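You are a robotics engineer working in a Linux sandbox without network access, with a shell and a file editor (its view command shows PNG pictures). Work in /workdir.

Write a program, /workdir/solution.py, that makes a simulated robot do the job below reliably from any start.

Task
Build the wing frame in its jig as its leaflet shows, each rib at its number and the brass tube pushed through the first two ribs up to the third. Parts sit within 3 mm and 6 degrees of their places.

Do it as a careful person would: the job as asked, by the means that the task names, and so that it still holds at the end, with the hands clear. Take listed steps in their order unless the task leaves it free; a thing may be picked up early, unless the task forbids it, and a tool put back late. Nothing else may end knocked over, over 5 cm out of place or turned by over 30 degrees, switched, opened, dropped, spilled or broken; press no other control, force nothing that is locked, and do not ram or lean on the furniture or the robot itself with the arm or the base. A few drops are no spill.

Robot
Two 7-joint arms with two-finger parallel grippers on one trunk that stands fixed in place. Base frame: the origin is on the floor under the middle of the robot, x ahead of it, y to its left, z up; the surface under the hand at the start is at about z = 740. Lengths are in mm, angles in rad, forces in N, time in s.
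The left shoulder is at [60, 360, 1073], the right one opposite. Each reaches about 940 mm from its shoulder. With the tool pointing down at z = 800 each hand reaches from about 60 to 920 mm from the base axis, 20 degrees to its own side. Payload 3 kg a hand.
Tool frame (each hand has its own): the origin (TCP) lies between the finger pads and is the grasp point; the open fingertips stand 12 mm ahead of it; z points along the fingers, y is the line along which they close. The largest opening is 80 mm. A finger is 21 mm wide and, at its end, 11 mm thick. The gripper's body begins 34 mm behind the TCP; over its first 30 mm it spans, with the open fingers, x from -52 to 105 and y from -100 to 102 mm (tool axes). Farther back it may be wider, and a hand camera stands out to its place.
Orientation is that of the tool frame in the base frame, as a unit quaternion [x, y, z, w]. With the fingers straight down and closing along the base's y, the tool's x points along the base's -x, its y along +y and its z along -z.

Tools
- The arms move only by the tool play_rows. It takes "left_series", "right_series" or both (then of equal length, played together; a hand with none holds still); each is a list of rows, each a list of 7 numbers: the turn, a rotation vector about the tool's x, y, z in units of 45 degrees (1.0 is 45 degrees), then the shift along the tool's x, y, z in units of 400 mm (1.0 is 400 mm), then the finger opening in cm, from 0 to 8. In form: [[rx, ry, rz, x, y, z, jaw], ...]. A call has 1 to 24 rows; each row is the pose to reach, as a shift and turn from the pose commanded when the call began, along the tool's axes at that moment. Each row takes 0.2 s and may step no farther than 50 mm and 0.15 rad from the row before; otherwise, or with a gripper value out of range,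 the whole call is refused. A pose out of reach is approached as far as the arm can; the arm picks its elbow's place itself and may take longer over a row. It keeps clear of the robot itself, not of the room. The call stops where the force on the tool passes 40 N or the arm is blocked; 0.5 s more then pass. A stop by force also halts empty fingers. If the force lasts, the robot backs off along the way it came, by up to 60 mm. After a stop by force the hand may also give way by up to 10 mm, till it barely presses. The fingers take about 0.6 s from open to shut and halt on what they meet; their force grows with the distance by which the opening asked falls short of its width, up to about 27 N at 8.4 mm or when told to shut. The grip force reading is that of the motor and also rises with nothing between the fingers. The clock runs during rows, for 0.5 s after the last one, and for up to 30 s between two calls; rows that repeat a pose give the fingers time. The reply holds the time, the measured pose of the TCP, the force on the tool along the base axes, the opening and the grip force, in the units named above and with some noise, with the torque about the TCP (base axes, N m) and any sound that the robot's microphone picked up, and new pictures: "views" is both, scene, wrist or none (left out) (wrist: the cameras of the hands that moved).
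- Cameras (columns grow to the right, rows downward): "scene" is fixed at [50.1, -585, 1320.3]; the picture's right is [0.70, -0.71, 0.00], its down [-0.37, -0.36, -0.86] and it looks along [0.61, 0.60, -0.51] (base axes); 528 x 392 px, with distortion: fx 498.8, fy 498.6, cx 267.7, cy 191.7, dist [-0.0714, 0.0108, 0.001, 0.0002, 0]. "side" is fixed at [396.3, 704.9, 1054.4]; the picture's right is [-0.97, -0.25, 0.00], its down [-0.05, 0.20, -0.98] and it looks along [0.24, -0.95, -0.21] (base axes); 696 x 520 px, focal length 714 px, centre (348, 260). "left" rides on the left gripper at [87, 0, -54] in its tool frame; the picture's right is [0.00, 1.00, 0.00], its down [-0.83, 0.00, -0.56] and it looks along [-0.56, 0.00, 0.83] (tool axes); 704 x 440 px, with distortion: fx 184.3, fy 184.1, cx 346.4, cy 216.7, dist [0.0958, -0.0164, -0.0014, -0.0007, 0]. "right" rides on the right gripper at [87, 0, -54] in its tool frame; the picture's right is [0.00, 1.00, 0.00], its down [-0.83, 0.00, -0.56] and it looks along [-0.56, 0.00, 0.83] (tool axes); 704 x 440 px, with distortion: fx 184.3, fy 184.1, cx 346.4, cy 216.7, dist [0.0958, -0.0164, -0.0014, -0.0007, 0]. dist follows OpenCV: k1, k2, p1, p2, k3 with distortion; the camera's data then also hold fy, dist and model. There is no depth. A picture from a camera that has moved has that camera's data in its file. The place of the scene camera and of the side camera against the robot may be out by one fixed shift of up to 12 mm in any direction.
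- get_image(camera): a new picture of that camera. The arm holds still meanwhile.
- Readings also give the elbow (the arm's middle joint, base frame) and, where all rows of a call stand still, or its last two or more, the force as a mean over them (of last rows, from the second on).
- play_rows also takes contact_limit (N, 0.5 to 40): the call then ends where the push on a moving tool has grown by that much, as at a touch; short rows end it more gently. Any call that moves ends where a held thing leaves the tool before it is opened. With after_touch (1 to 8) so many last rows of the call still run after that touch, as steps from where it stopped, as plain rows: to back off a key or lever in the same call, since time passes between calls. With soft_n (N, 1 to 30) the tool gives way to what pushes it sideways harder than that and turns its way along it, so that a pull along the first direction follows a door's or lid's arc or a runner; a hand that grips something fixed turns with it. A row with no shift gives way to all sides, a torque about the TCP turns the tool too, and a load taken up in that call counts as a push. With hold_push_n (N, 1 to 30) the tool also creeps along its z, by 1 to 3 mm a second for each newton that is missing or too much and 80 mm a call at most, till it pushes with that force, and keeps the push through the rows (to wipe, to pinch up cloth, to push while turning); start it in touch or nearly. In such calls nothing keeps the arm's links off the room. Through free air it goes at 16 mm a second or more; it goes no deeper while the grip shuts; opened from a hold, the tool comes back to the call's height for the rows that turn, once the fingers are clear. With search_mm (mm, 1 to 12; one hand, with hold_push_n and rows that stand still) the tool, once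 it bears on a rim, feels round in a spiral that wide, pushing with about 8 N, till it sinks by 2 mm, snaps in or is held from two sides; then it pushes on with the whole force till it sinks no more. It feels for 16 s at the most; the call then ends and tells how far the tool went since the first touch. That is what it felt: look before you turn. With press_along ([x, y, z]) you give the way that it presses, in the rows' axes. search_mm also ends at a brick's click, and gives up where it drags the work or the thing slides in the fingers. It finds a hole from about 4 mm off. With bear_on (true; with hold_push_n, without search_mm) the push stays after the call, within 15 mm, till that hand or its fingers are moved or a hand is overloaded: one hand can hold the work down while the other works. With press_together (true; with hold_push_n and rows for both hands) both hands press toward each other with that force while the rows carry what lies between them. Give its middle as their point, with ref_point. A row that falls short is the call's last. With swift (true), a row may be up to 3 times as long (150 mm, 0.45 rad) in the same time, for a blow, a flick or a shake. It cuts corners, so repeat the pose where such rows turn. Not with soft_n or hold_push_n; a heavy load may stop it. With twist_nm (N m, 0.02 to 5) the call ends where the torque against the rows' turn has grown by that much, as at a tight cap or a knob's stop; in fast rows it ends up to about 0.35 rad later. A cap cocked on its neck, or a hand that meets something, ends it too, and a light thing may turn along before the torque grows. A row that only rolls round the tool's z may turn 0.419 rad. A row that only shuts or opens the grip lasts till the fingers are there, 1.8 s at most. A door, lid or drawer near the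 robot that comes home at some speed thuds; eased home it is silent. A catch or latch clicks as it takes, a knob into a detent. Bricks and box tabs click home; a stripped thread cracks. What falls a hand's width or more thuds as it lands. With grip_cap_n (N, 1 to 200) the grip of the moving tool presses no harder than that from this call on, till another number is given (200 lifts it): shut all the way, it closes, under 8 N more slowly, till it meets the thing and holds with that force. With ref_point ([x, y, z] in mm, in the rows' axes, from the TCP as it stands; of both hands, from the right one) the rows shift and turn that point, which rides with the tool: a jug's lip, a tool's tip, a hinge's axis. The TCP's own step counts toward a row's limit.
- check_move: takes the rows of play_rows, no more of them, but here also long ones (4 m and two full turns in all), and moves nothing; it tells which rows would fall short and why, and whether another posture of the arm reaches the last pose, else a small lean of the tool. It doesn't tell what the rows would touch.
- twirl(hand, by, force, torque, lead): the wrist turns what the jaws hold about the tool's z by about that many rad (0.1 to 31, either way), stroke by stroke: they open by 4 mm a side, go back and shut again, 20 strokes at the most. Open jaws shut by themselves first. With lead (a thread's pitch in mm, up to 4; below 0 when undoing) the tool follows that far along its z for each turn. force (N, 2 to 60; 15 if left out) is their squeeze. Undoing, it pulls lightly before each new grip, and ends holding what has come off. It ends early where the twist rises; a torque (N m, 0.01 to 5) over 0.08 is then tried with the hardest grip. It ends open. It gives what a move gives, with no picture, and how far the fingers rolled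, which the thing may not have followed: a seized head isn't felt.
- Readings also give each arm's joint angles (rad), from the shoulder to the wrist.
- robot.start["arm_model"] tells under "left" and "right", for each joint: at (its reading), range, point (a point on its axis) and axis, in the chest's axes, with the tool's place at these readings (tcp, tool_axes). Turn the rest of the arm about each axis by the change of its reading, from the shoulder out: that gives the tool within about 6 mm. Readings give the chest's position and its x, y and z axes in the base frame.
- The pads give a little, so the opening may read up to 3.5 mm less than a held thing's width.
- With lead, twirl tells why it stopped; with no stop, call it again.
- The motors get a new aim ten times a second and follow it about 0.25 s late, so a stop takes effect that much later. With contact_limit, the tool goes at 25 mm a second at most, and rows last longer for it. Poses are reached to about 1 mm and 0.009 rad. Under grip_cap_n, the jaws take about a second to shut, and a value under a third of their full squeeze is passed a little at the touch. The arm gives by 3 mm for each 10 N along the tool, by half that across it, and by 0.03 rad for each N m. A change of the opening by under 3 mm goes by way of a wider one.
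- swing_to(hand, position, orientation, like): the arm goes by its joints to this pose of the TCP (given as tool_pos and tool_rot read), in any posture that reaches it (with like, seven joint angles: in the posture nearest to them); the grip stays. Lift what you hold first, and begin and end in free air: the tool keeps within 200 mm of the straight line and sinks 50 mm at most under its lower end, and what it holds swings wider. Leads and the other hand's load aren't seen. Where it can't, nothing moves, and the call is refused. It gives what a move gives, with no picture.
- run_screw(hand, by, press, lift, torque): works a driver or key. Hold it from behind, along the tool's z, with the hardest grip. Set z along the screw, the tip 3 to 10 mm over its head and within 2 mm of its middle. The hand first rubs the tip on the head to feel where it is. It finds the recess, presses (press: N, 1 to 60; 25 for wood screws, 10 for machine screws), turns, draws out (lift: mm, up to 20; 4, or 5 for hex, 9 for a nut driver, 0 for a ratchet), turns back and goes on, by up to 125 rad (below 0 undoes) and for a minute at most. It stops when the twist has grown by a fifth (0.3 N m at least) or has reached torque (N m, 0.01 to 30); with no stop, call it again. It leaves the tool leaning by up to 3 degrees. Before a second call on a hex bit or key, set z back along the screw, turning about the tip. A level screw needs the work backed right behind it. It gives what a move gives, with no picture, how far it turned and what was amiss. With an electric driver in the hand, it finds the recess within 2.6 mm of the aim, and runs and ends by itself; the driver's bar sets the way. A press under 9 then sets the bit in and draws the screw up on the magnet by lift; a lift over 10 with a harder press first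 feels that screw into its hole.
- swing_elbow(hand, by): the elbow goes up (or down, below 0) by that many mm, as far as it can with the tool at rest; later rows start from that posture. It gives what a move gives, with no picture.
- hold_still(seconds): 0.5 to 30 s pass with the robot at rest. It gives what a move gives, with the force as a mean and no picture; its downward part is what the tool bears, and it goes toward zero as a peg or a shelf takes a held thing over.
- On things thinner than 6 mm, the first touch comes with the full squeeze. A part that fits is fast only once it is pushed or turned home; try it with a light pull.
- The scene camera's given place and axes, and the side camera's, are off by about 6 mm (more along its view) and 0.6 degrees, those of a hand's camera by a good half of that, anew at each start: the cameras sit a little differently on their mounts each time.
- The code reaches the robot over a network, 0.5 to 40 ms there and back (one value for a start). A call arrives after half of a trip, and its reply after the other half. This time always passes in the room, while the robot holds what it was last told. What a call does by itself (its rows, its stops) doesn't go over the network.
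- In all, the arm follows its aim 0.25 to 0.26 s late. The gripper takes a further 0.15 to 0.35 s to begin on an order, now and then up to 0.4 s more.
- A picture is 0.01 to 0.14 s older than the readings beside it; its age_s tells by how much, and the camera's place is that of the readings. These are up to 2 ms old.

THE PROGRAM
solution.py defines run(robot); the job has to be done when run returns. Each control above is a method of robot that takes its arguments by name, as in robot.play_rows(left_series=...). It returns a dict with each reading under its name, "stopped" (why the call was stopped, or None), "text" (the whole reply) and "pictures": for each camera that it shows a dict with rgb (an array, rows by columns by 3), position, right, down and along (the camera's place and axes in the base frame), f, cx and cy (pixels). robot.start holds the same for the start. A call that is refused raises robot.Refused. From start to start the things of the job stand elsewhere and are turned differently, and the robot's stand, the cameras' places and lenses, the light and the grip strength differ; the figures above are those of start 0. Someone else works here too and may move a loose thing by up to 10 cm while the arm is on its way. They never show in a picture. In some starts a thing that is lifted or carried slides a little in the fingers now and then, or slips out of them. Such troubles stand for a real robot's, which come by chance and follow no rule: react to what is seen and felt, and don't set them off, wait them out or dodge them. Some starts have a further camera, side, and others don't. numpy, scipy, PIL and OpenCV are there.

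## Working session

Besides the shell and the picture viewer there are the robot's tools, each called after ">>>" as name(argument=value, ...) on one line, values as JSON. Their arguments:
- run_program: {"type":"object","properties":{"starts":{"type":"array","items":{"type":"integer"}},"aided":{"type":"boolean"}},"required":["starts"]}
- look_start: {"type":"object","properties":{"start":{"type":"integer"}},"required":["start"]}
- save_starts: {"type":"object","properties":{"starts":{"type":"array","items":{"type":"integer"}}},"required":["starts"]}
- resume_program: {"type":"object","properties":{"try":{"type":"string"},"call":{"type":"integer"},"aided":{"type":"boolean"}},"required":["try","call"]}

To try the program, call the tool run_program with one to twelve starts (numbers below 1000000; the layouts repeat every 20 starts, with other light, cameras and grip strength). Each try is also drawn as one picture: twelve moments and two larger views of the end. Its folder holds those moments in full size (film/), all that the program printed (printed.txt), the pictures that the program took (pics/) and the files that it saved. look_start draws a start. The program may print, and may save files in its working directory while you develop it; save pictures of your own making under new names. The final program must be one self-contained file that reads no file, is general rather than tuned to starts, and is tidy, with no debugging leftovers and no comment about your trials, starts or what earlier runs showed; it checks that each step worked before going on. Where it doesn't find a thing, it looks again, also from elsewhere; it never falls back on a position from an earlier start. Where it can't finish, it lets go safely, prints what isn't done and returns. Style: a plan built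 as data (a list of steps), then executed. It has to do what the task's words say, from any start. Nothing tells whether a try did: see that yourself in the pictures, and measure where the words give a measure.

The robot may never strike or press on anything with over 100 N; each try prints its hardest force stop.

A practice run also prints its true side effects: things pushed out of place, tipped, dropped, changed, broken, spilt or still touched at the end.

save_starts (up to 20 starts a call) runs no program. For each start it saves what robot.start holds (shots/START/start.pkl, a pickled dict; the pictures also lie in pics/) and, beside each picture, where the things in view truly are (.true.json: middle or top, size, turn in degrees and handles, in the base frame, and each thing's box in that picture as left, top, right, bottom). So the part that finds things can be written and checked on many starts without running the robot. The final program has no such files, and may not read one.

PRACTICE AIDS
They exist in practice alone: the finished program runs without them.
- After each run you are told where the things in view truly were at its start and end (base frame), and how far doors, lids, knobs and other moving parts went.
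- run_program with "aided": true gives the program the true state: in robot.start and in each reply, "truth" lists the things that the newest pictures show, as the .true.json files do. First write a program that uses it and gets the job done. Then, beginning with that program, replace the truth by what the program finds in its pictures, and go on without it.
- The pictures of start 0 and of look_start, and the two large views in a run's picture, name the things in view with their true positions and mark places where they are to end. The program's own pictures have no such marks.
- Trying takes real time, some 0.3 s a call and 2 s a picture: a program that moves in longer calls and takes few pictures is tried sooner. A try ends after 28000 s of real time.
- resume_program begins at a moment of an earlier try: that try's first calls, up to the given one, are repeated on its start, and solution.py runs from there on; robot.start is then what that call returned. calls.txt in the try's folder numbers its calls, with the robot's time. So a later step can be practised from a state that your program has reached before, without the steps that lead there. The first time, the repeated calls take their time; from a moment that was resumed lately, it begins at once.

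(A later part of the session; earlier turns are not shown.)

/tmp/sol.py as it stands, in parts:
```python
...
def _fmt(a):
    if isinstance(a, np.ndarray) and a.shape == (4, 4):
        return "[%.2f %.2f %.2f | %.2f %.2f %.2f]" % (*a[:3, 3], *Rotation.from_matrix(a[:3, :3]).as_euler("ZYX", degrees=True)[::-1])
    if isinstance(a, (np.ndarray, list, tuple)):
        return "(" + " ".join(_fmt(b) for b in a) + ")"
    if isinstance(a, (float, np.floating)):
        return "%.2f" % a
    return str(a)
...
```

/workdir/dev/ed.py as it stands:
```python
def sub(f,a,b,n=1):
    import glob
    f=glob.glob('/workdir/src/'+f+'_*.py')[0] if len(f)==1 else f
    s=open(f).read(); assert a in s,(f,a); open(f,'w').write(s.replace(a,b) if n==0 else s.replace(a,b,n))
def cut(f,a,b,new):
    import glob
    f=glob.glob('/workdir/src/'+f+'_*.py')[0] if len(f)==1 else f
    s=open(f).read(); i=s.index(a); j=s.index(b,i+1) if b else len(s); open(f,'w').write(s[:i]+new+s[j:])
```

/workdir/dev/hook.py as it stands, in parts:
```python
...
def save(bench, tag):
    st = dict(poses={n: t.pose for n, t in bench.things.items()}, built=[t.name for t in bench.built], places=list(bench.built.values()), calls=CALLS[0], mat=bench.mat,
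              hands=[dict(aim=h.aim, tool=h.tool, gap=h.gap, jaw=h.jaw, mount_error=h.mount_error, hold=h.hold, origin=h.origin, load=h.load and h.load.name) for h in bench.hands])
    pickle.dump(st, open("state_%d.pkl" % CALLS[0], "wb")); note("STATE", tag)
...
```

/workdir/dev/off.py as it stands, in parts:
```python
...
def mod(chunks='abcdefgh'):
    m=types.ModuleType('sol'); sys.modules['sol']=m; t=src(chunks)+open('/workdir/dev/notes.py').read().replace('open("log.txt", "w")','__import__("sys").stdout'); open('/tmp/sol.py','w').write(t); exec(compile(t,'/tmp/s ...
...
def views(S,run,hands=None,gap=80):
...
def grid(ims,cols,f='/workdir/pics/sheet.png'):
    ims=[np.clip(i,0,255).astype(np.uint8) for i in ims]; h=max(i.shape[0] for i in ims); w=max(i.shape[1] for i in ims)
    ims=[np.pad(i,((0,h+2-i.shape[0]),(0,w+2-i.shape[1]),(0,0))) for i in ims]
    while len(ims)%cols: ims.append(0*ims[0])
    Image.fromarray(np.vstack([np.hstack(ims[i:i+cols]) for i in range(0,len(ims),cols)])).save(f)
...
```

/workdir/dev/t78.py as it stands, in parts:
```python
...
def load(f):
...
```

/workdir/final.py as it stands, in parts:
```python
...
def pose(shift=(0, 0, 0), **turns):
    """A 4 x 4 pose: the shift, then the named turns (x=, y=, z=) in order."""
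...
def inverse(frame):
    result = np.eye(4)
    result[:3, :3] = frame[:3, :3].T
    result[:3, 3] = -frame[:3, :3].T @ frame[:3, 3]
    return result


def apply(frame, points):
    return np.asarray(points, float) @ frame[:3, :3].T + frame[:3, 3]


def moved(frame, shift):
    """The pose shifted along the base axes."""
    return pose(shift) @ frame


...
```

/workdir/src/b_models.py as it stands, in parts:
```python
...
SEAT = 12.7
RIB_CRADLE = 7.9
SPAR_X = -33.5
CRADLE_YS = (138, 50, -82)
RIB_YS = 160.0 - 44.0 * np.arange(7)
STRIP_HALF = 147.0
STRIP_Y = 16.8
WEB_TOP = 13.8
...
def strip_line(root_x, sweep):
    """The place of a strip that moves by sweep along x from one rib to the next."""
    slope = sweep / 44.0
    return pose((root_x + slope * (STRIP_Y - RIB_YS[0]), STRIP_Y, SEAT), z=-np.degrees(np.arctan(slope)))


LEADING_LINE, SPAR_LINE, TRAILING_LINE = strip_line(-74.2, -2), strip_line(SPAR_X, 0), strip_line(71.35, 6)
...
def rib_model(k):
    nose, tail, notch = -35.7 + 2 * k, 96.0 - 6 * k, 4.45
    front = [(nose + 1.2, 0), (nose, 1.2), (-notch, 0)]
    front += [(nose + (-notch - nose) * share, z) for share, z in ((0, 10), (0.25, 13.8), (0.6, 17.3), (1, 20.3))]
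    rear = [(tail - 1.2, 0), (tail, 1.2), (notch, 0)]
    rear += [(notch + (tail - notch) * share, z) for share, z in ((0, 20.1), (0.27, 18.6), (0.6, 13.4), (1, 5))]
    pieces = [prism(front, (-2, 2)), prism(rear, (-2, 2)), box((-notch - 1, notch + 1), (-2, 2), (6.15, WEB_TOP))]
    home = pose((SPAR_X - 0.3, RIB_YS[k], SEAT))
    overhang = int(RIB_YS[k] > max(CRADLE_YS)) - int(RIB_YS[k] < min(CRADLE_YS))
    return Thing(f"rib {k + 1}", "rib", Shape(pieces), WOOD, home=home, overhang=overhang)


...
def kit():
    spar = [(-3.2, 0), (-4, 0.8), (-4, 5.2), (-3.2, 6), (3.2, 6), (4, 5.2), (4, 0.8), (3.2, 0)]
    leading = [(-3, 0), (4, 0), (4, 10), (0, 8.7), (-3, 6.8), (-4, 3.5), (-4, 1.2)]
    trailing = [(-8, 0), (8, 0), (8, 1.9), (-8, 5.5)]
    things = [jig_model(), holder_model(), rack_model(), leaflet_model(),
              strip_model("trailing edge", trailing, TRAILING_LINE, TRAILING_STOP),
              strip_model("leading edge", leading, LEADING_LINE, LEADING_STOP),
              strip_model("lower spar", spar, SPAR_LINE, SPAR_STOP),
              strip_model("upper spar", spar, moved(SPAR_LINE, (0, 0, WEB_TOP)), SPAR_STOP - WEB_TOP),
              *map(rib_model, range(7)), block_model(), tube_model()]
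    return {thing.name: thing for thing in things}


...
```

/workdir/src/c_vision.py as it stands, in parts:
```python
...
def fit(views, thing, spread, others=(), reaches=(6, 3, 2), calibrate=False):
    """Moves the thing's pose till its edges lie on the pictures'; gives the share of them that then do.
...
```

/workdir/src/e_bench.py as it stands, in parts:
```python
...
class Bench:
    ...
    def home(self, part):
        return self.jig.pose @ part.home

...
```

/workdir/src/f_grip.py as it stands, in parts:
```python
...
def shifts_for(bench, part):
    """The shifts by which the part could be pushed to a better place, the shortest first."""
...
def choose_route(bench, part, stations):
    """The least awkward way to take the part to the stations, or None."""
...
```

```bash
cd /workdir/dev; cat > t80.py <<'E'
from off import *
S=mod(); S.QUIET|={'fit','spot'}
run='/workdir/runs/052_start158'
vs=views(S,run); vs.sort(key=lambda v:int(v.name.split('_')[0]))
K=S.kit(); jig=K['jig']; J=S.pose((539,-120,754.3))
hands={v.hand.side:v.hand for v in vs}
jig.pose=J.copy()
for side in ('right','left'):
    w=[v for v in vs if v.hand.side==side and int(v.name.split('_')[0])<54]
    print(side,S.fit(w,jig,(0.003,)*6,[],(24,16,16,12,10,8,6,6,3,2),calibrate=True))
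for v in vs:
    n=int(v.name.split('_')[0])
    if n<54: continue
    res=[]
    for dy in (0,-4,-8):
        jig.pose=S.moved(J,(0,dy,0)); sh=S.fit([v],jig,(2,2,.5,.05,.05,1),[],(4,2)); res.append((sh,jig.pose[1,3]+120))
    sh,dy=max(res)
    if sh>.35: print(v.name,'%.2f %.1f'%(sh,dy),end=' | ')
E
python t80.py
```

```text
right 0.8947874129233726
left 0.9581102362204724
060_left 0.97 -0.2 | 063_left 0.98 -0.2 | 065_left 0.97 -0.2 | 068_left 0.82 -0.4 | 070_left 0.89 -0.3 | 072_left 0.96 -0.4 | 075_left 0.71 -0.3 | 098_left 0.73 -0.8 | 100_left 0.86 -0.3 | 102_left 0.87 -0.2 | 104_left 0.78 -0.7 | 126_left 0.87 0.5 | 138_right 0.91 -8.2 | 141_right 0.95 -8.5 | 143_right 0.99 -8.4 | 150_left 0.60 -7.9 | 152_left 0.70 -8.2 | 154_left 0.87 -8.3 | 158_left 0.97 -8.5 | 160_left 0.98 -8.6 | 162_left 0.97 -8.6 | 168_right 0.91 -8.8 | 170_right 0.88 -8.2 | 172_right 0.92 -8.6 | 175_right 0.94 -9.0 | 178_right 0.87 -7.8 | 181_right 0.92 -8.7 | 183_right 0.86 -8.5 | 185_right 0.91 -8.9 | 187_right 0.87 -8.8 | 216_right 0.89 -8.9 | 239_right 0.92 -8.6 | 241_right 0.85 -8.6 | 244_right 0.95 -7.5 | 246_right 0.93 -7.6 | 248_right 0.95 -8.0 | 250_right 0.91 -7.6 | 254_right 0.96 -7.6 | 257_right 0.88 -7.2 | 286_right 0.53 -7.8 | 316_right 0.84 -7.8 | 318_right 0.89 -7.8 | 320_right 0.78 -7.7 | 323_right 0.92 -7.9 | 326_right 0.90 -7.3 | 328_right 0.86 -7.3 | 330_right 0.84 -8.0 | 333_right 0.89 -7.1 | 336_right 0.78 -7.5 | 368_right 0.90 -7.8 | 370_right 0.88 -7.5 | 372_right 0.82 -7.9 | 374_right 0.87 -7.6 | 378_right 0.77 -7.5 | 381_right 0.92 -7.1 | 406_right 0.63 -7.8 | 434_right 0.80 -7.9 | 436_right 0.80 -7.9 | 438_right 0.78 -7.8 | 441_right 0.88 -7.8 | 463_right 0.84 -7.5 | 465_right 0.78 -8.0 | 467_right 0.84 -8.0 | 469_right 0.82 -7.4 | 472_right 0.97 -7.8 | 497_right 0.85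 -7.6 | 499_right 0.85 -7.5 | 501_right 0.82 -8.0 | 504_right 0.80 -7.7 | 507_right 0.95 -7.6 | 510_right 0.88 -7.3 | 521_right 0.52 -8.0 | 549_right 0.81 -8.0 | 551_right 0.69 -8.1 | 553_right 0.75 -8.0 | 556_right 0.85 -7.9 | 563_left 0.64 -8.3 | 565_left 0.74 -7.5 | 567_left 0.73 -7.8 | 569_left 0.66 -7.9 | 595_left 0.72 -8.1 | 620_left 0.72 -8.1 | 622_left 0.74 -8.0 | 625_left 0.50 -8.4 | 628_left 0.64 -7.5 | 630_left 0.62 -7.5 | 660_left 0.69 -7.7 | 676_left 0.67 -8.0 | 678_left 0.72 -7.7 | 725_right 0.60 -8.2 | 727_right 0.66 -8.2 | 729_right 0.72 -8.2 | 734_left 0.69 -7.6 | 736_left 0.65 -8.1 | 740_left 0.66 -8.4 | 742_left 0.67 -8.4 | 744_left 0.74 -8.5 | 747_left 0.76 -8.8 | 749_left 0.75 -8.4 | 751_left 0.71 -8.4 | 753_left 0.66 -8.6 | 755_left 0.72 -8.2 | 757_left 0.68 -8.4 | 759_left 0.71 -8.5 | 761_left 0.63 -8.6 | 764_left 0.54 -8.5 | 766_left 0.44 -7.9 | 801_right 0.68 -8.8 | 821_right 0.74 -8.8 | 823_right 0.72 -8.9 | 859_right 0.60 -8.6 | 870_right 0.69 -8.7 | 872_right 0.64 -8.6 | 901_right 0.58 -8.6 | 917_right 0.65 -8.8 | 919_right 0.60 -8.8 | 956_right 0.53 -9.0 | 977_right 0.64 -8.9 | 979_right 0.53 -8.9 | 1032_right 0.45 -8.8 | 1055_right 0.59 -9.0 | 1057_right 0.48 -8.7 | 1061_right 0.61 -7.9 | 1063_right 0.59 -8.0 | 1065_right 0.68 -8.2 | 1068_right 0.49 -7.8 | 1071_right 0.58 -7.9 | 1074_right 0.57 -7.6 | 1092_right 0.51 -7.9 | 1100_right 0.47 -8.0 | 1123_right 0.46 -8.1 | 1145_right 0.49 -8.0 | 1166_right 0.46 -7.8 | 1185_right 0.47 -7.8 | 1228_right 0.67 -8.3 | 1230_right 0.69 -8.4 | 1232_right 0.72 -8.5 | 1240_left 0.62 -7.2 | 1242_left 0.65 -8.2 | 1248_right 0.61 -7.9 | 1250_right 0.59 -7.8 | 1252_right 0.59 -7.8 | 1255_right 0.49 -8.0 | 1258_right 0.57 -7.9 | 1261_right 0.57 -7.7 | 1282_right 0.46 -7.9 | 1302_right 0.57 -8.1 | 1304_right 0.56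 -7.8 | 1307_right 0.49 -7.9 | 1310_right 0.64 -7.9 | 1313_right 0.55 -7.9 | 1315_right 0.53 -7.9 | 1317_right 0.53 -7.8 | 1320_right 0.45 -7.6 | 1343_right 0.57 -7.7 | 1417_right 0.57 -7.7 | 1419_right 0.49 -7.8 | 1439_left 0.52 -8.2 | 1441_left 0.53 -8.4 | 1447_right 0.48 -9.0 | 1449_right 0.57 -8.2 | 1451_right 0.51 -8.1 | 1453_right 0.45 -9.0 | 1455_right 0.61 -8.4 | 1457_right 0.44 -8.1 | 1459_right 0.40 -8.9 | 1461_right 0.50 -8.2 | 
```

```bash
cd /workdir; python - <<'E'
from PIL import Image
import json
d='runs/052_start158/pics/'
ns=('098_left','100_left','104_left','126_left','141_right','143_right')
W=Image.new('RGB',(704*2,440*3))
for i,f in enumerate(ns): W.paste(Image.open(d+f+'.png'),(704*(i%2),440*(i//2))); j=json.load(open(d+f+'.json')); print(f,j['position'],j['along'])
W.save('pics/o.png')
E
sed -n 74,140p runs/052_start158/calls.txt | tr '\n' ';'; ls runs/052_start158/film
```

```text
098_left [664.7, 272.8, 879.4] [0.0682, -0.5518, -0.8312]
100_left [724.3, 279.4, 878.0] [0.0682, -0.5517, -0.8312]
104_left [723.7, 300.6, 850.2] [0.0642, -0.5571, -0.828]
126_left [609.5, -264.7, 866.6] [-0.5586, -0.0062, -0.8294]
141_right [643.9, -130.2, 999.7] [-0.0014, 0.2117, -0.9773]
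143_right [644.1, -11.5, 1000.3] [-0.0014, 0.2118, -0.9773]
74 166.2 s play_rows;75 167.9 s play_rows;76 170.0 s play_rows;77 174.8 s play_rows;78 174.8 s get_image;79 176.7 s play_rows;80 176.8 s get_image;81 179.1 s play_rows;82 179.1 s get_image;83 182.9 s play_rows;84 182.9 s get_image;85 184.9 s play_rows;86 185.6 s play_rows;87 186.3 s play_rows;88 187.1 s play_rows;89 187.8 s play_rows;90 188.6 s play_rows;91 189.3 s play_rows;92 190.0 s play_rows;93 190.8 s play_rows;94 191.5 s play_rows;95 192.2 s play_rows;96 196.2 s play_rows;97 196.9 s play_rows;98 198.8 s play_rows;99 201.3 s play_rows;100 203.1 s play_rows;101 208.5 s play_rows;102 209.2 s play_rows;103 209.2 s get_image;104 211.3 s play_rows;105 212.1 s play_rows;106 213.5 s play_rows;107 214.8 s play_rows;108 215.6 s play_rows;109 217.3 s play_rows;110 222.7 s play_rows;111 226.0 s play_rows;112 226.8 s play_rows;113 232.1 s play_rows;114 232.1 s get_image;115 234.5 s play_rows;116 234.5 s get_image;117 236.9 s play_rows;118 236.9 s get_image;119 237.7 s play_rows;120 243.0 s play_rows;121 243.7 s play_rows;122 244.5 s play_rows;123 249.8 s play_rows;124 249.8 s get_image;125 252.2 s play_rows;126 252.2 s get_image;127 254.6 s play_rows;128 254.6 s get_image;129 259.1 s play_rows;130 263.6 s play_rows;131 263.6 s get_image;132 265.6 s play_rows;133 265.6 s get_image;134 267.6 s play_rows;135 267.6 s get_image;136 278.0 s play_rows;137 282.1 s play_rows;138 282.9 s play_rows;139 286.4 s play_rows;140 286.4 s get_image;00_0s.png
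01_53s.png
02_131s.png
03_196s.png
04_325s.png
05_502s.png
06_763s.png
07_992s.png
08_1224s.png
09_1430s.png
10_1761s.png
11_2063s.png
```

View /workdir/pics/o.png

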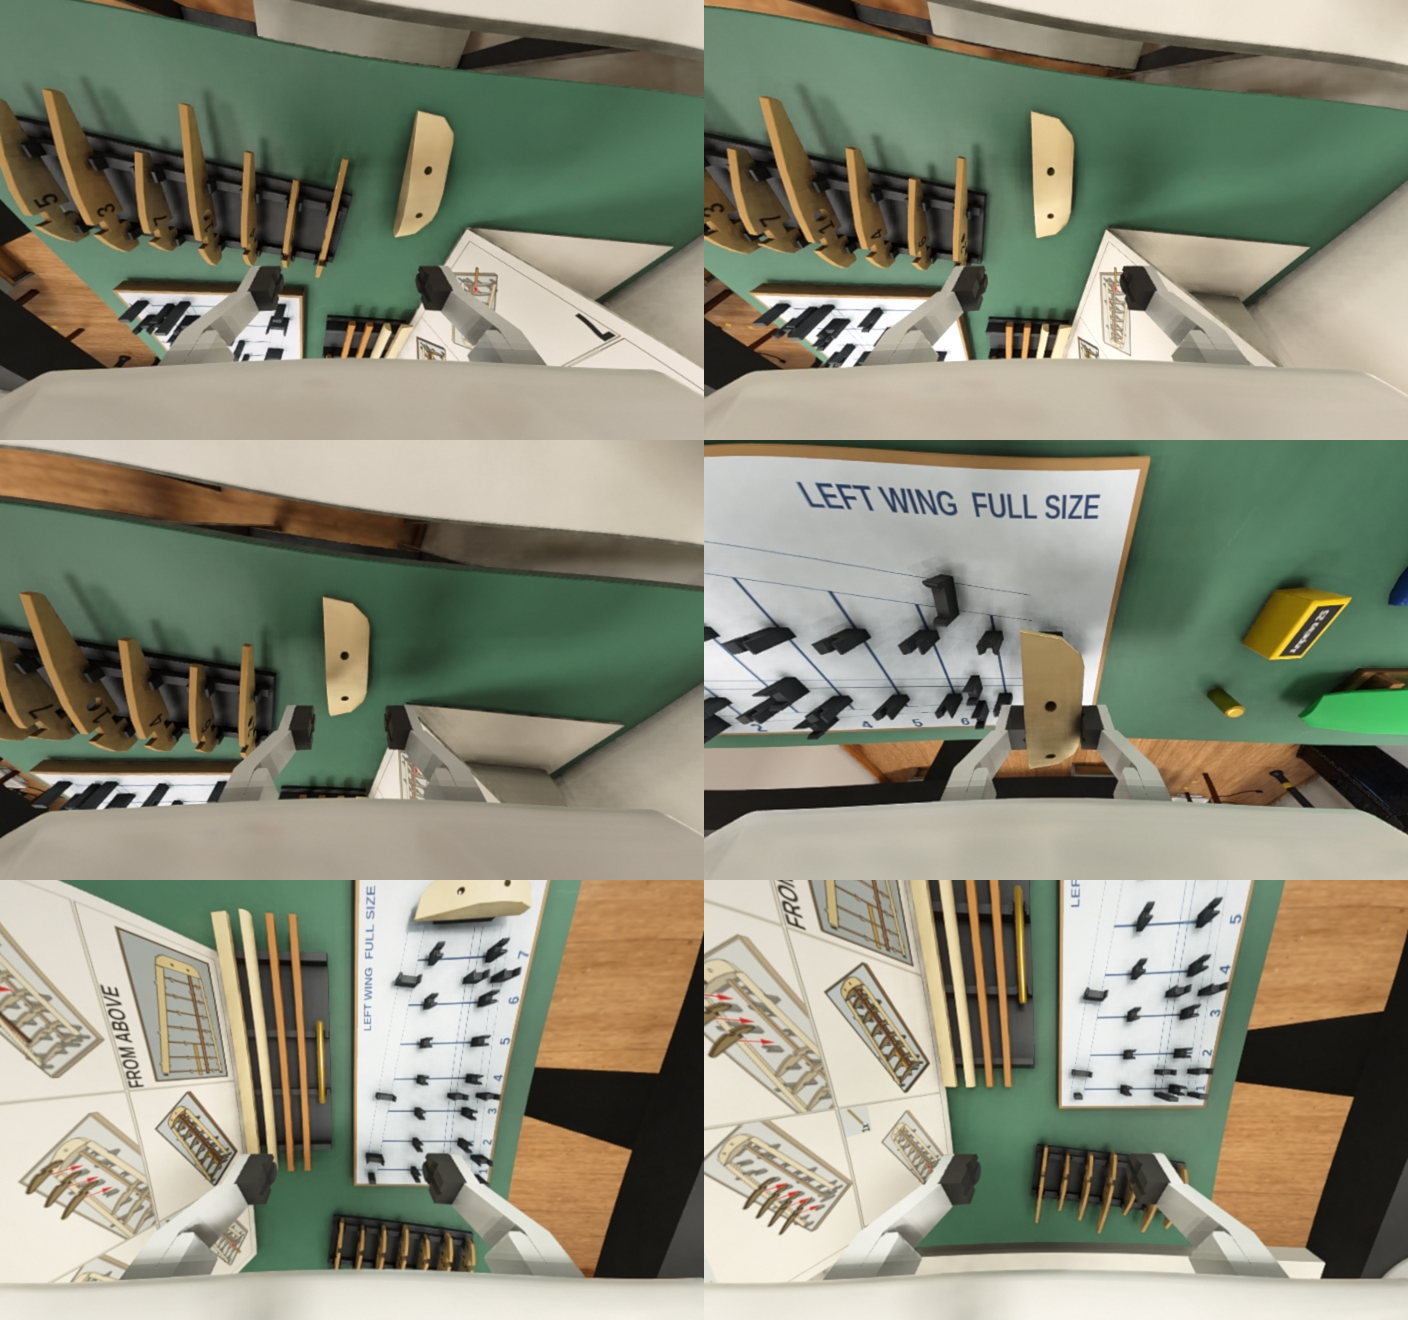

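```bash
cd /workdir; grep -H -E 'T-moved jig' runs/*/log.txt | cut -c1-200 | tail -30; echo; grep -H -c 'left the tool' runs/0[45]*/log.txt | grep -v ':0' | tr '\n' ' '; echo; for r in $(grep -l 'left the tool' runs/04[3-8]*/log.txt); do echo == $r; grep -n -B3 -A3 -m1 'left the tool' $r | cut -c1-210; done | head -120
```

```text
runs/039_start76/log.txt:2570 #1169 T-moved jig (639.00 -220.00 763.00 -90.00 0.00) (639.00 -227.00 763.00 -91.00 0.00)

runs/042_start14/log.txt:3 runs/043_start102/log.txt:2 runs/044_start119/log.txt:2 runs/047_start121/log.txt:2 runs/048_start132/log.txt:2 runs/049_start209/log.txt:1 runs/049_start212/log.txt:2 runs/049_start218/log.txt:2 runs/050_start226/log.txt:3 
== runs/043_start102/log.txt
370-1712 #896 route tube 8.00 R x18 z2.0 l0 r0 o13 c8 None
371-1719 #898 last look tube 0.95 102 [0.65 -0.09 -0.39 | 0.00 0.00 -0.04]
372-1750 #922 gripped tube 6.80 8.00 (0.14 0.31 -0.12) (0.04 0.01 -0.03)
373:1754 #923 stopped stopped in row 10 (right hand): the held thing left the tool; the commanded pose is now the measured one
374-1754 #923 SHORT [677.19 -202.23 799.02 | -179.99 -0.25 -90.17] [676.70 -202.80 799.90 | -179.76 -0.08 -90.08] 159.71 time: 1284.6 (-0.01 0.68 0.27 1.86 -0.29 0.64 -1.14)
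375-1754 #923 SETBACK the right hand stopped in row 10 (right hand): the held thing left the tool; the commanded pose is now the measured one 
376-1761 #925 parked (-0.31 0.16 -0.04 2.06 0.01 0.93 -0.36)
== runs/044_start119/log.txt
91- 460 #90 STATE seat tip block
92- 480 #94 fit jig 1 0.94 [638.25 -69.94 754.45 | 0.01 -0.05 0.07]
93- 480 #94 HOLD tip block 0.91 -0.16 29.30
94: 486 #95 stopped stopped in row 7 (left hand): the held thing left the tool; the commanded pose is now the measured one
95- 486 #95 SHORT [622.68 -215.37 798.01 | 179.99 8.05 -179.93] [623.30 -214.60 800.00 | 179.74 8.02 179.64] 11.39 time: 212.5 (0.79 1.18 0.05 0.91 -0.18 0.97 0.90)
96- 486 #95 SETBACK the left hand stopped in row 7 (left hand): the held thing left the tool; the commanded pose is now the measured one 
97- 501 #98 parked (-0.14 0.16 -0.23 2.06 0.04 0.92 -0.38)
== runs/047_start121/log.txt
79- 267 #57 last look tip block 0.95 102 [-0.02 0.04 0.06 | -0.00 -0.00 0.08]
80- 288 #81 gripped tip block 29.40 30.10 (-0.24 -0.55 -0.36) (0.07 -0.02 0.08)
81- 291 #82 STATE seat tip block
82: 297 #84 stopped stopped in row 22 (left hand): the held thing left the tool; the commanded pose is now the measured one
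83- 297 #84 SHORT [623.36 -215.21 832.12 | 180.00 -8.00 0.12] [630.60 -201.00 834.60 | 179.73 -8.25 3.70] 13.92 time: 166.3 (0.49 1.17 0.57 0.97 -0.72 1.07 -2.01)
84- 297 #84 SETBACK the left hand stopped in row 22 (left hand): the held thing left the tool; the commanded pose is now the measured one 
85- 305 #87 parked (-0.41 0.17 0.06 2.05 -0.01 0.93 -0.34)
== runs/048_start132/log.txt
92- 300 #78 route tip block 25.22 Lf x-3 z15.0 l8 r0 o42 c25 REST None
93- 306 #80 last look tip block 0.91 97 [-0.36 -0.09 0.14 | -0.00 -0.00 0.20]
94- 320 #97 gripped tip block 29.30 30.10 (0.01 -0.06 -0.26) (0.09 0.19 0.07)
95: 332 #101 stopped stopped in row 7 (left hand): the held thing left the tool; the commanded pose is now the measured one
96- 332 #101 SHORT [623.08 -105.18 813.55 | 180.00 8.00 0.02] [623.40 -106.10 813.10 | -179.87 8.15 0.24] 46.16 time: 227.2 (0.32 1.05 0.54 1.21 -0.42 1.11 -2.28)
97- 332 #101 SETBACK the left hand stopped in row 7 (left hand): the held thing left the tool; the commanded pose is now the measured one 
98- 341 #104 parked (-0.34 0.16 -0.02 2.05 0.01 0.93 -0.36)
```

```bash
cd /workdir; grep -H -E 'SETBACK.*upper spar' runs/0[345]*/log.txt | cut -c1-160; cd dev; cat > t81.py <<'E'
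from off import *
S=mod(); S.QUIET|={'fit','spot'}
run='/workdir/runs/'+sys.argv[1]; jx,jy=map(float,sys.argv[2:4]); dy=float(sys.argv[4]); lo,hi=map(int,sys.argv[5:7])
vs=views(S,run,gap=8); vs.sort(key=lambda v:int(v.name.split('_')[0])); vo=views(S,run,hands={v.hand.side:v.hand for v in vs})
K=S.kit(); jig=K['jig']; J=S.pose((jx,jy,754.3))
jig.pose=J.copy()
for side in ('right','left'):
    w=[v for v in vs if v.hand.side==side and int(v.name.split('_')[0])<54]
    print(side,S.fit(w,jig,(0.003,)*6,[],(24,16,16,12,10,8,6,6,3,2),calibrate=True))
J=S.moved(J,(0,dy,0)); jig.pose=J
built=[t for t in K.values() if t.home is not None and t.name not in('upper spar','tube')]
for t in built: t.pose=J@t.home
sp=K['upper spar']; ims=[]
for v in vs:
    n=int(v.name.split('_')[0])
    if not lo<=n<=hi: continue
    res=[]
    for up in (0,4,32,36):
      for sl in (0,-2):
        for along in (0,4):
            sp.pose=J@sp.home@S.pose((along,0,up+(3.5 if sl and up>10 else 0)),y=sl); sh=S.fit([v],sp,(3,2,4,1.5,3,2),built+[jig],(6,3,2)); res.append((sh,sp.pose))
    sh,p=max(res,key=lambda r:r[0]); print(v.name,'%.2f'%sh,S._fmt(S.inverse(J@sp.home)@p),'tool',S._fmt(S.inverse(J@sp.home)@v.tool)); ims.append(v.rgb)
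grid(ims[:6],2)
E
python t81.py 052_start158 539 -120 -8.3 1092 1185
```

```text
runs/039_start68/log.txt:1519 #821 SETBACK the upper spar is not in its place 
runs/039_start68/log.txt:1564 #838 SETBACK there is no room to grip the upper spar 
runs/039_start68/log.txt:1618 #857 SETBACK there is no room to grip the upper spar 
runs/039_start68/log.txt:1669 #875 SETBACK there is no room to grip the upper spar 
runs/039_start68/log.txt:1722 #894 SETBACK there is no room to grip the upper spar 
runs/039_start68/log.txt:1770 #910 SETBACK there is no room to grip the upper spar 
runs/039_start81/log.txt:1190 #684 SETBACK the upper spar does not go into its place 
runs/041_start74/log.txt:1417 #884 SETBACK the upper spar is not in its place 
runs/041_start74/log.txt:1482 #918 SETBACK there is no room to grip the upper spar 
runs/041_start74/log.txt:1518 #935 SETBACK there is no room to grip the upper spar 
runs/041_start74/log.txt:1558 #954 SETBACK there is no room to grip the upper spar 
runs/041_start74/log.txt:1618 #986 SETBACK there is no room to grip the upper spar 
runs/041_start74/log.txt:1653 #1006 SETBACK there is no room to grip the upper spar 
runs/044_start112/log.txt:1935 #925 SETBACK the upper spar is not in its place 
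runs/048_start137/log.txt:1608 #915 SETBACK the upper spar is not in its place 
right 0.8292121909143185
left 0.8741613239898613
1092_right 0.75 [3.99 1.74 25.82 | -0.08 -3.95 0.38] tool [79.27 2.88 49.15 | 179.85 2.18 -179.71]
1100_right 0.90 [4.18 0.63 29.55 | -0.03 -1.63 0.17] tool [80.50 1.33 46.43 | 179.85 2.23 -179.75]
1123_right 0.90 [3.50 0.73 36.62 | 0.03 0.99 0.34] tool [68.42 1.56 52.37 | 179.66 2.13 -179.58]
1145_right 0.90 [3.65 2.20 37.62 | -0.04 0.88 -0.07] tool [69.76 2.65 53.52 | -179.98 1.84 -179.96]
1166_right 0.89 [-0.43 -0.76 35.00 | 0.11 0.59 0.35] tool [67.58 0.07 50.81 | 179.67 1.97 -179.57]
1185_right 0.69 [-0.12 3.42 40.67 | -0.17 0.36 0.28] tool [68.99 4.44 52.73 | 179.81 1.98 -179.77]
```

View /workdir/pics/sheet.png

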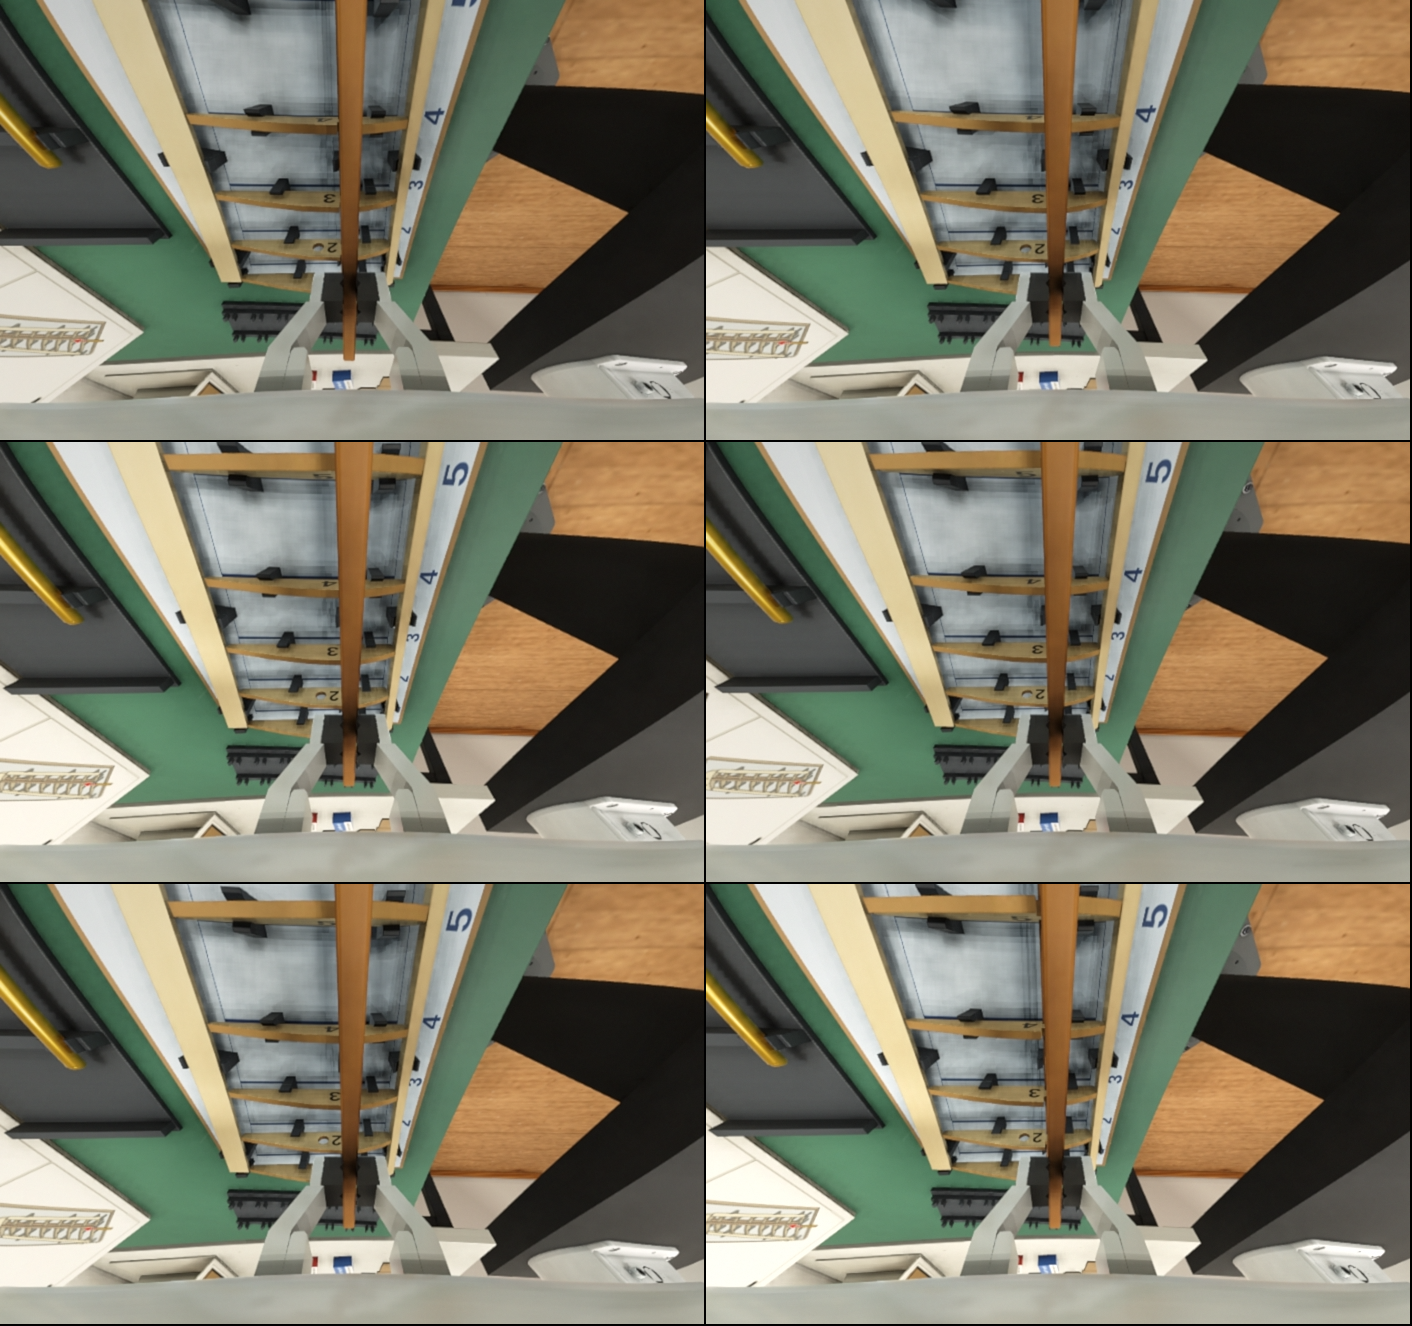

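```bash
cd /workdir; for r in runs/04[3478]*/log.txt; do awk -v r=$(basename $(dirname $r)) '/STEP lay the upper spar 0/{f=1} /STEP feed|STEP lay the upper spar 1/{if(f)print r, route, "pokes",n, "|", hold,"|", pr, "|", pl; f=0} f&&/route upper/{route=$7" "$8" "$10" "$11} f&&/poke/{n++} f&&/HOLD/{hold=$7} f&&/pressed/{pr=$4" "$5" "$6" "$9" "$10} f&&/PLACED upper/{pl=$7" "$8" "$9" "$12" "$13}' $r; done
```

```text
044_start112 R x-98 l8 r0 pokes 1 | -0.72 | [-0.70 -0.82 0.72 -0.21 -0.24] | [-0.86 -0.31 3.58 -1.66 -0.34]
047_start120 R x-98 l8 r0 pokes 1 | -1.24 | [-0.38 0.03 -0.12 0.40 -0.13] | [-1.03 0.30 -0.07 0.02 -0.19]
047_start121 R x-56 l0 r0 pokes 2 | 0.46 | [-1.04 -0.01 0.66 -0.16 0.04] | [-0.93 0.48 0.14 -0.10 0.23]
047_start122 R x-98 l8 r0 pokes 1 | -0.46 | [-0.87 -0.26 0.61 -0.08 -0.15] | [-1.12 -0.22 0.17 -0.12 -0.27]
047_start123 R x-98 l8 r0 pokes 1 | -1.31 | [-1.15 0.33 0.02 0.05 0.09] | [-0.92 0.67 0.16 -0.05 -0.09]
047_start124 R x-98 l8 r0 pokes 1 | -1.55 | [-0.78 -0.29 -0.23 -0.36 0.06] | [-1.08 -0.28 0.31 -0.00 0.01]
047_start125 R x76 l0 r0 pokes 1 | 1.14 | [-1.59 -0.69 2.90 -0.26 0.14] | [-1.00 -0.36 -0.33 -0.18 0.20]
047_start126 R x76 l0 r0 pokes 1 | -0.57 | [-1.12 -0.61 -0.47 -0.63 0.10] | [-1.15 -0.64 0.13 -0.12 -0.02]
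047_start127 R x76 l0 r0 pokes 1 | -0.24 | [-1.27 0.43 -0.44 -0.24 -0.21] | [-0.89 0.32 0.05 -0.12 -0.13]
047_start128 R x-56 l0 r0 pokes 1 | 1.68 | [-0.87 0.42 0.59 0.03 0.31] | [-0.97 0.21 0.33 -0.08 0.48]
047_start129 R x76 l0 r0 pokes 1 | -0.97 | [-1.24 -0.92 0.61 0.06 0.11] | [-1.11 -0.50 0.08 -0.13 0.16]
048_start130 R x-98 l8 r0 pokes 1 | 0.12 | [-1.40 0.68 0.34 0.16 0.15] | [-1.07 0.63 0.14 -0.05 -0.16]
048_start131 R x76 l0 r0 pokes 1 | -0.75 | [-0.92 0.46 0.39 -0.22 -0.01] | [-0.86 0.48 0.00 -0.07 0.05]
048_start132 R x-98 l8 r0 pokes 1 | -1.23 | [-1.25 0.32 1.63 -0.26 0.34] | [-1.01 0.04 0.34 -0.06 0.16]
048_start133 R x-56 l0 r0 pokes 1 | -1.44 | [-1.21 0.33 0.80 -0.27 -0.08] | [-0.99 0.21 0.26 -0.08 -0.17]
048_start134 R x-98 l8 r0 pokes 1 | -1.84 | [-0.76 -0.31 -1.66 -0.06 0.26] | [-1.00 0.38 0.37 -0.01 0.43]
048_start135 R x-98 l8 r0 pokes 1 | -1.03 | [-1.20 0.17 0.68 -0.18 0.10] | [-0.94 0.38 0.27 -0.12 0.13]
048_start136 R x-56 l0 r0 pokes 1 | -0.64 | [-0.85 0.20 1.15 -0.24 0.08] | [-0.98 0.72 0.29 -0.08 -0.01]
048_start137 R x-98 l8 r0 pokes 1 | -1.15 | [-1.19 -1.08 2.29 -0.60 -0.04] | [-1.13 -0.63 4.70 -2.08 -0.21]
048_start138 R x76 l0 r0 pokes 1 | -0.87 | [-1.08 -0.60 -0.31 -0.36 -0.25] | [-0.77 -0.49 0.04 -0.10 -0.11]
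048_start139 R x-98 l8 r0 pokes 1 | -6.45 | [-0.20 0.36 -5.83 -0.41 -0.04] | [-0.91 0.89 0.06 -0.08 -0.03]
```

```bash
cd /workdir; for s in 157 159; do ls runs/052_start$s/pics | grep png | sort -n | tail -62 | tr '\n' ' '; echo; echo; done
```

```text
768_right.png 771_right.png 774_right.png 776_right.png 778_right.png 796_right.png 816_right.png 819_right.png 822_right.png 824_right.png 826_right.png 828_right.png 866_right.png 889_right.png 891_right.png 894_right.png 896_right.png 898_right.png 901_right.png 904_right.png 908_right.png 933_right.png 954_right.png 956_right.png 959_right.png 963_right.png 969_right.png 971_right.png 973_right.png 979_left.png 981_left.png 983_left.png 988_right.png 990_right.png 992_right.png 994_right.png 998_right.png 1001_right.png 1028_right.png 1053_right.png 1055_right.png 1057_right.png 1060_right.png 1064_right.png 1066_right.png 1068_right.png 1070_right.png 1098_right.png 1124_right.png 1169_right.png 1171_right.png 1196_left.png 1198_left.png 1203_right.png 1205_right.png 1207_right.png 1209_right.png 1211_right.png 1213_right.png 1215_right.png 1217_right.png 1219_right.png 

689_right.png 694_left.png 696_left.png 698_left.png 700_left.png 719_left.png 734_left.png 736_left.png 743_right.png 745_right.png 747_right.png 749_right.png 785_right.png 808_right.png 810_right.png 812_right.png 814_right.png 816_right.png 818_right.png 821_right.png 824_right.png 853_right.png 872_right.png 874_right.png 876_right.png 879_right.png 885_right.png 888_right.png 890_right.png 896_left.png 898_left.png 900_left.png 905_right.png 907_right.png 909_right.png 911_right.png 914_right.png 917_right.png 945_right.png 959_right.png 977_right.png 979_right.png 982_right.png 985_right.png 988_right.png 990_right.png 992_right.png 994_right.png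 1012_right.png 1039_right.png 1041_right.png 1054_left.png 1056_left.png 1062_right.png 1064_right.png 1066_right.png 1068_right.png 1071_right.png 1073_right.png 1075_right.png 1077_right.png 1079_right.png 
```

```bash
cd /workdir/dev; cat > t82.py <<'E'
from off import *
S=mod(); S.QUIET|={'fit','spot'}
for run,jx,jy,held,after in (('051_start145',589,-120,904,(921,923,926,929)),('052_start157',539,-170,933,(954,956,959,963)),('052_start159',639,-70,853,(872,874,876,879))):
    run='/workdir/runs/'+run
    vs=views(S,run); num=lambda v:int(v.name.split('_')[0])
    K=S.kit(); jig=K['jig']; J=S.pose((jx,jy,754.3)); jig.pose=J.copy()
    w=[v for v in vs if v.hand.side=='right' and num(v)<56]
    print(run,S.fit(w,jig,(0.003,)*6,[],(24,16,16,12,10,8,6,6,3,2),calibrate=True))
    built=[t for t in K.values() if t.home is not None and t.name not in('upper spar','tube')]
    for t in built: t.pose=J@t.home
    sp=K['upper spar']; w=[v for v in vs if num(v) in after]
    sp.pose=J@sp.home@S.pose((0,0,3),y=-1); sh=S.fit(w,sp,(3,2,4,1.5,3,2),built+[jig],(6,3,2)); off=S.inverse(J@sp.home)@sp.pose
    print(' spar %.2f'%sh,S._fmt(off),'ends',S.apply(off,sp.shape.ends)-sp.shape.ends)
    print(' grip',S._fmt(S.inverse(J@sp.home)@[v for v in vs if num(v)==held][0].tool))
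    for t in built:
        sh=S.fit(w,t,S.IN_PLACE,[o for o in built+[jig,sp] if o is not t]); print('   ',t.name,'%.2f'%sh,S._fmt(S.inverse(J@t.home)@t.pose))
E
python t82.py
```

```text
/workdir/runs/051_start145 0.9602292263610315
 spar 0.95 [-0.67 -0.67 3.16 | -0.01 -1.23 -0.16] ends [[-0.64 -0.25  0.  ]
 [-0.71 -1.08  6.31]]
 grip [78.76 0.67 46.68 | 179.90 2.07 -179.69]
    trailing edge 0.92 [0.01 -0.20 0.43 | -0.64 -0.01 0.02]
    leading edge 0.95 [0.73 0.58 0.57 | 0.27 0.07 0.06]
    lower spar 0.94 [-0.00 -0.27 0.74 | -0.00 -0.19 0.06]
    rib 1 0.94 [0.04 0.52 0.45 | -0.10 0.04 0.01]
    rib 2 0.96 [0.39 0.64 0.00 | -0.06 -0.28 -0.12]
    rib 3 0.95 [0.11 -0.15 0.11 | -0.20 -0.28 0.11]
    rib 4 0.96 [1.26 0.55 0.12 | 0.24 0.65 0.01]
    rib 5 0.92 [0.29 -0.26 0.08 | -0.30 0.11 0.30]
    rib 6 0.90 [0.28 0.12 -0.06 | 0.07 -0.02 0.32]
    rib 7 0.84 [-0.48 0.32 -0.41 | -0.34 0.71 0.39]
    tip block 0.84 [-0.05 -0.43 0.45 | 0.45 0.32 0.39]
/workdir/runs/052_start157 0.9623178506375227
 spar 0.95 [-1.08 0.32 2.78 | 0.09 -1.09 -0.13] ends [[-1.05  0.66 -0.02]
 [-1.11 -0.02  5.59]]
 grip [78.12 -0.24 45.64 | 179.59 1.79 -179.95]
    trailing edge 0.91 [0.05 -0.12 0.54 | -0.27 0.08 -0.02]
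    leading edge 0.95 [0.84 0.31 0.51 | 0.53 0.14 0.11]
    lower spar 0.93 [-0.00 -0.25 0.80 | -0.06 -0.29 0.11]
    rib 1 0.95 [-0.56 0.35 0.31 | -0.27 0.04 0.03]
    rib 2 0.96 [0.05 0.13 0.22 | 0.03 -0.40 -0.17]
    rib 3 0.96 [0.29 0.18 0.34 | 0.08 0.12 0.01]
    rib 4 0.95 [0.00 0.27 0.05 | 0.32 -0.03 -0.10]
    rib 5 0.91 [0.37 -0.10 0.25 | 0.01 0.06 -0.11]
    rib 6 0.92 [0.02 -0.22 -0.11 | -0.20 0.22 0.10]
    rib 7 0.87 [-0.72 -0.03 -0.66 | -0.44 0.42 0.16]
    tip block 0.94 [-0.45 -0.56 0.04 | -0.46 0.36 0.37]
/workdir/runs/052_start159 0.8642755914095716
 spar 0.92 [0.34 -0.87 3.33 | 0.11 -1.38 -0.07] ends [[ 0.39 -0.68 -0.2 ]
 [ 0.3  -1.06  6.87]]
 grip [-90.73 0.50 41.50 | 179.96 9.87 179.92]
    trailing edge 0.94 [1.31 -0.22 -0.28 | 0.16 0.22 -0.01]
    leading edge 0.97 [2.09 0.27 0.20 | 0.83 0.27 0.06]
    lower spar 0.91 [0.73 -0.20 0.96 | -0.05 -0.15 0.14]
    rib 1 0.86 [-1.56 1.14 -0.41 | -0.33 -0.32 -0.19]
    rib 2 0.87 [-0.34 0.29 -0.14 | 0.02 -0.01 0.14]
    rib 3 0.95 [0.52 0.50 0.20 | -0.01 0.04 -0.00]
    rib 4 0.97 [0.41 0.38 0.14 | 0.12 -0.21 -0.22]
    rib 5 0.97 [0.58 0.65 0.25 | -0.16 0.58 0.88]
    rib 6 0.95 [0.59 0.68 0.05 | 0.17 0.32 0.29]
    rib 7 0.94 [0.06 1.46 -0.25 | -0.43 -0.74 0.07]
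    tip block 0.93 [0.30 0.67 0.19 | -0.68 0.48 0.63]
```

```bash
cd /workdir/dev; cat > e11.py <<'E'
from ed import *
sub('b','''SPAR_X = -33.5
''','''SPAR_X = -33.5
# The ribs' notches are aimed a little ahead of the lower spar's middle, and the upper spar goes where they are.
NOTCH_X = SPAR_X - 0.3
''')
sub('b','pose((SPAR_X - 0.3, RIB_YS[k], SEAT))','pose((NOTCH_X, RIB_YS[k], SEAT))')
sub('b','moved(SPAR_LINE, (0, 0, WEB_TOP))','moved(strip_line(NOTCH_X, 0), (0, 0, WEB_TOP))')
E
PYTHONPATH=. python e11.py; cd ..; grep -l 'no room to grip the tube' runs/049*/log.txt; for f in $(grep -l 'no room to grip the tube' runs/049*/log.txt); do grep -E 'DROPPED tube|T-moved tube|hunted tube|SETBACK' $f | cut -c1-200| tail -12; ls $(dirname $f)/hunt*; done; grep -h -E 'T-moved tube' runs/049*/log.txt | cut -c1-140
```

```text
runs/049_start214/log.txt
1506 #616 SETBACK the rib 3 was not found 
2577 #1158 DROPPED tube [718.26 -38.55 833.99 | 0.16 0.16 89.51]
2577 #1158 SETBACK the tube was not found 
2587 #1163 T-moved tube (774.00 -122.00 762.00 -91.00 0.00) (719.00 -38.00 758.00 -91.00 7.00)
2679 #1187 hunted tube 0.99 (718.16 -38.15 757.19) [718.16 -38.15 757.19 | 0.00 0.86 89.04]
2699 #1187 SETBACK there is no room to grip the tube 
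2867 #1229 hunted tube 0.98 (718.31 -38.25 757.45) [718.31 -38.25 757.45 | 0.00 0.81 88.90]
2891 #1229 SETBACK there is no room to grip the tube 
3037 #1260 hunted tube 0.97 (718.17 -38.16 757.47) [718.17 -38.16 757.47 | 0.01 0.65 89.16]
3063 #1260 SETBACK there is no room to grip the tube 
runs/049_start214/hunt_1187.pkl
runs/049_start214/hunt_1229.pkl
runs/049_start214/hunt_1260.pkl
runs/049_start214/hunt_657.pkl
2565 #1059 T-moved tube (727.00 -170.00 762.00 -90.00 0.00) (727.00 -171.00 762.00 -89.00 18.00)
2833 #1141 T-moved tube (515.00 17.00 813.00 -83.00 18.00) (544.00 -28.00 775.00 -83.00 18.00)
2910 #1166 T-moved tube (544.00 -28.00 775.00 -83.00 18.00) (549.00 -69.00 775.00 -84.00 18.00)
2286 #1059 T-moved tube (677.00 -220.00 762.00 -90.00 0.00) (663.00 -216.00 755.00 -114.00 131.00)
2531 #1115 T-moved tube (663.00 -216.00 755.00 -114.00 131.00) (677.00 -227.00 762.00 -90.00 144.00)
2668 #1177 T-moved tube (504.00 -6.00 814.00 -90.00 141.00) (527.00 -53.00 775.00 -90.00 144.00)
2730 #1198 T-moved tube (527.00 -53.00 775.00 -90.00 144.00) (527.00 -96.00 775.00 -90.00 144.00)
2533 #1022 T-moved tube (727.00 -220.00 762.00 -90.00 0.00) (718.00 -224.00 755.00 -74.00 97.00)
3219 #1157 T-moved tube (718.00 -224.00 755.00 -74.00 97.00) (727.00 -226.00 762.00 89.00 90.00)
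3346 #1209 T-moved tube (555.00 -6.00 814.00 90.00 90.00) (577.00 -55.00 775.00 90.00 90.00)
3391 #1220 T-moved tube (577.00 -55.00 775.00 90.00 90.00) (578.00 -96.00 775.00 90.00 90.00)
2587 #1163 T-moved tube (774.00 -122.00 762.00 -91.00 0.00) (719.00 -38.00 758.00 -91.00 7.00)
3208 #1303 T-moved tube (677.00 -120.00 762.00 -90.00 0.00) (659.00 -86.00 744.00 -87.00 14.00)
3491 #1371 T-moved tube (659.00 -86.00 744.00 -87.00 14.00) (659.00 54.00 744.00 -87.00 0.00)
3588 #1437 T-moved tube (505.00 93.00 815.00 -90.00 7.00) (527.00 47.00 775.00 -90.00 2.00)
3630 #1453 T-moved tube (527.00 47.00 775.00 -90.00 2.00) (527.00 4.00 775.00 -90.00 0.00)
```

```bash
cd /workdir/dev; cat > t83.py <<'E'
from t78 import *
import re
run,n='049_start214',1187
B,d,near,views=load(f'/workdir/runs/{run}/hunt_{n}.pkl'); part=B.things['tube']
part.pose=S.pose((718.16,-38.15,757.19),z=89.04,y=.86)
st=[B.home(part)@S.pose((o,0,0)) for o in (42,96)]
for dz in (0,1.2):
    part.pose=S.pose((718.16,-38.15,757.19+dz),z=89.04,y=.86*(dz==0))
    print(dz,len(S.shifts_for(B,part)),[S._fmt(s) for s in S.shifts_for(B,part)][-3:])
    t=time.time(); r=S.choose_route(B,part,st); print('  route',bool(r),'%.0fs'%(time.time()-t),flush=True)
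E
python t83.py
```

```text
0 0 []
  route False 25s
1.2 48 ['(-11.39 -164.61 0.00)', '(14.50 -164.36 0.00)', '(5.87 -164.90 0.00)']
  94 #0 route tube 35.00 R x18 z9.0 l0 r0 o11 c20 drag:R y179 l-0 by(7 -75)
  route True 65s
```

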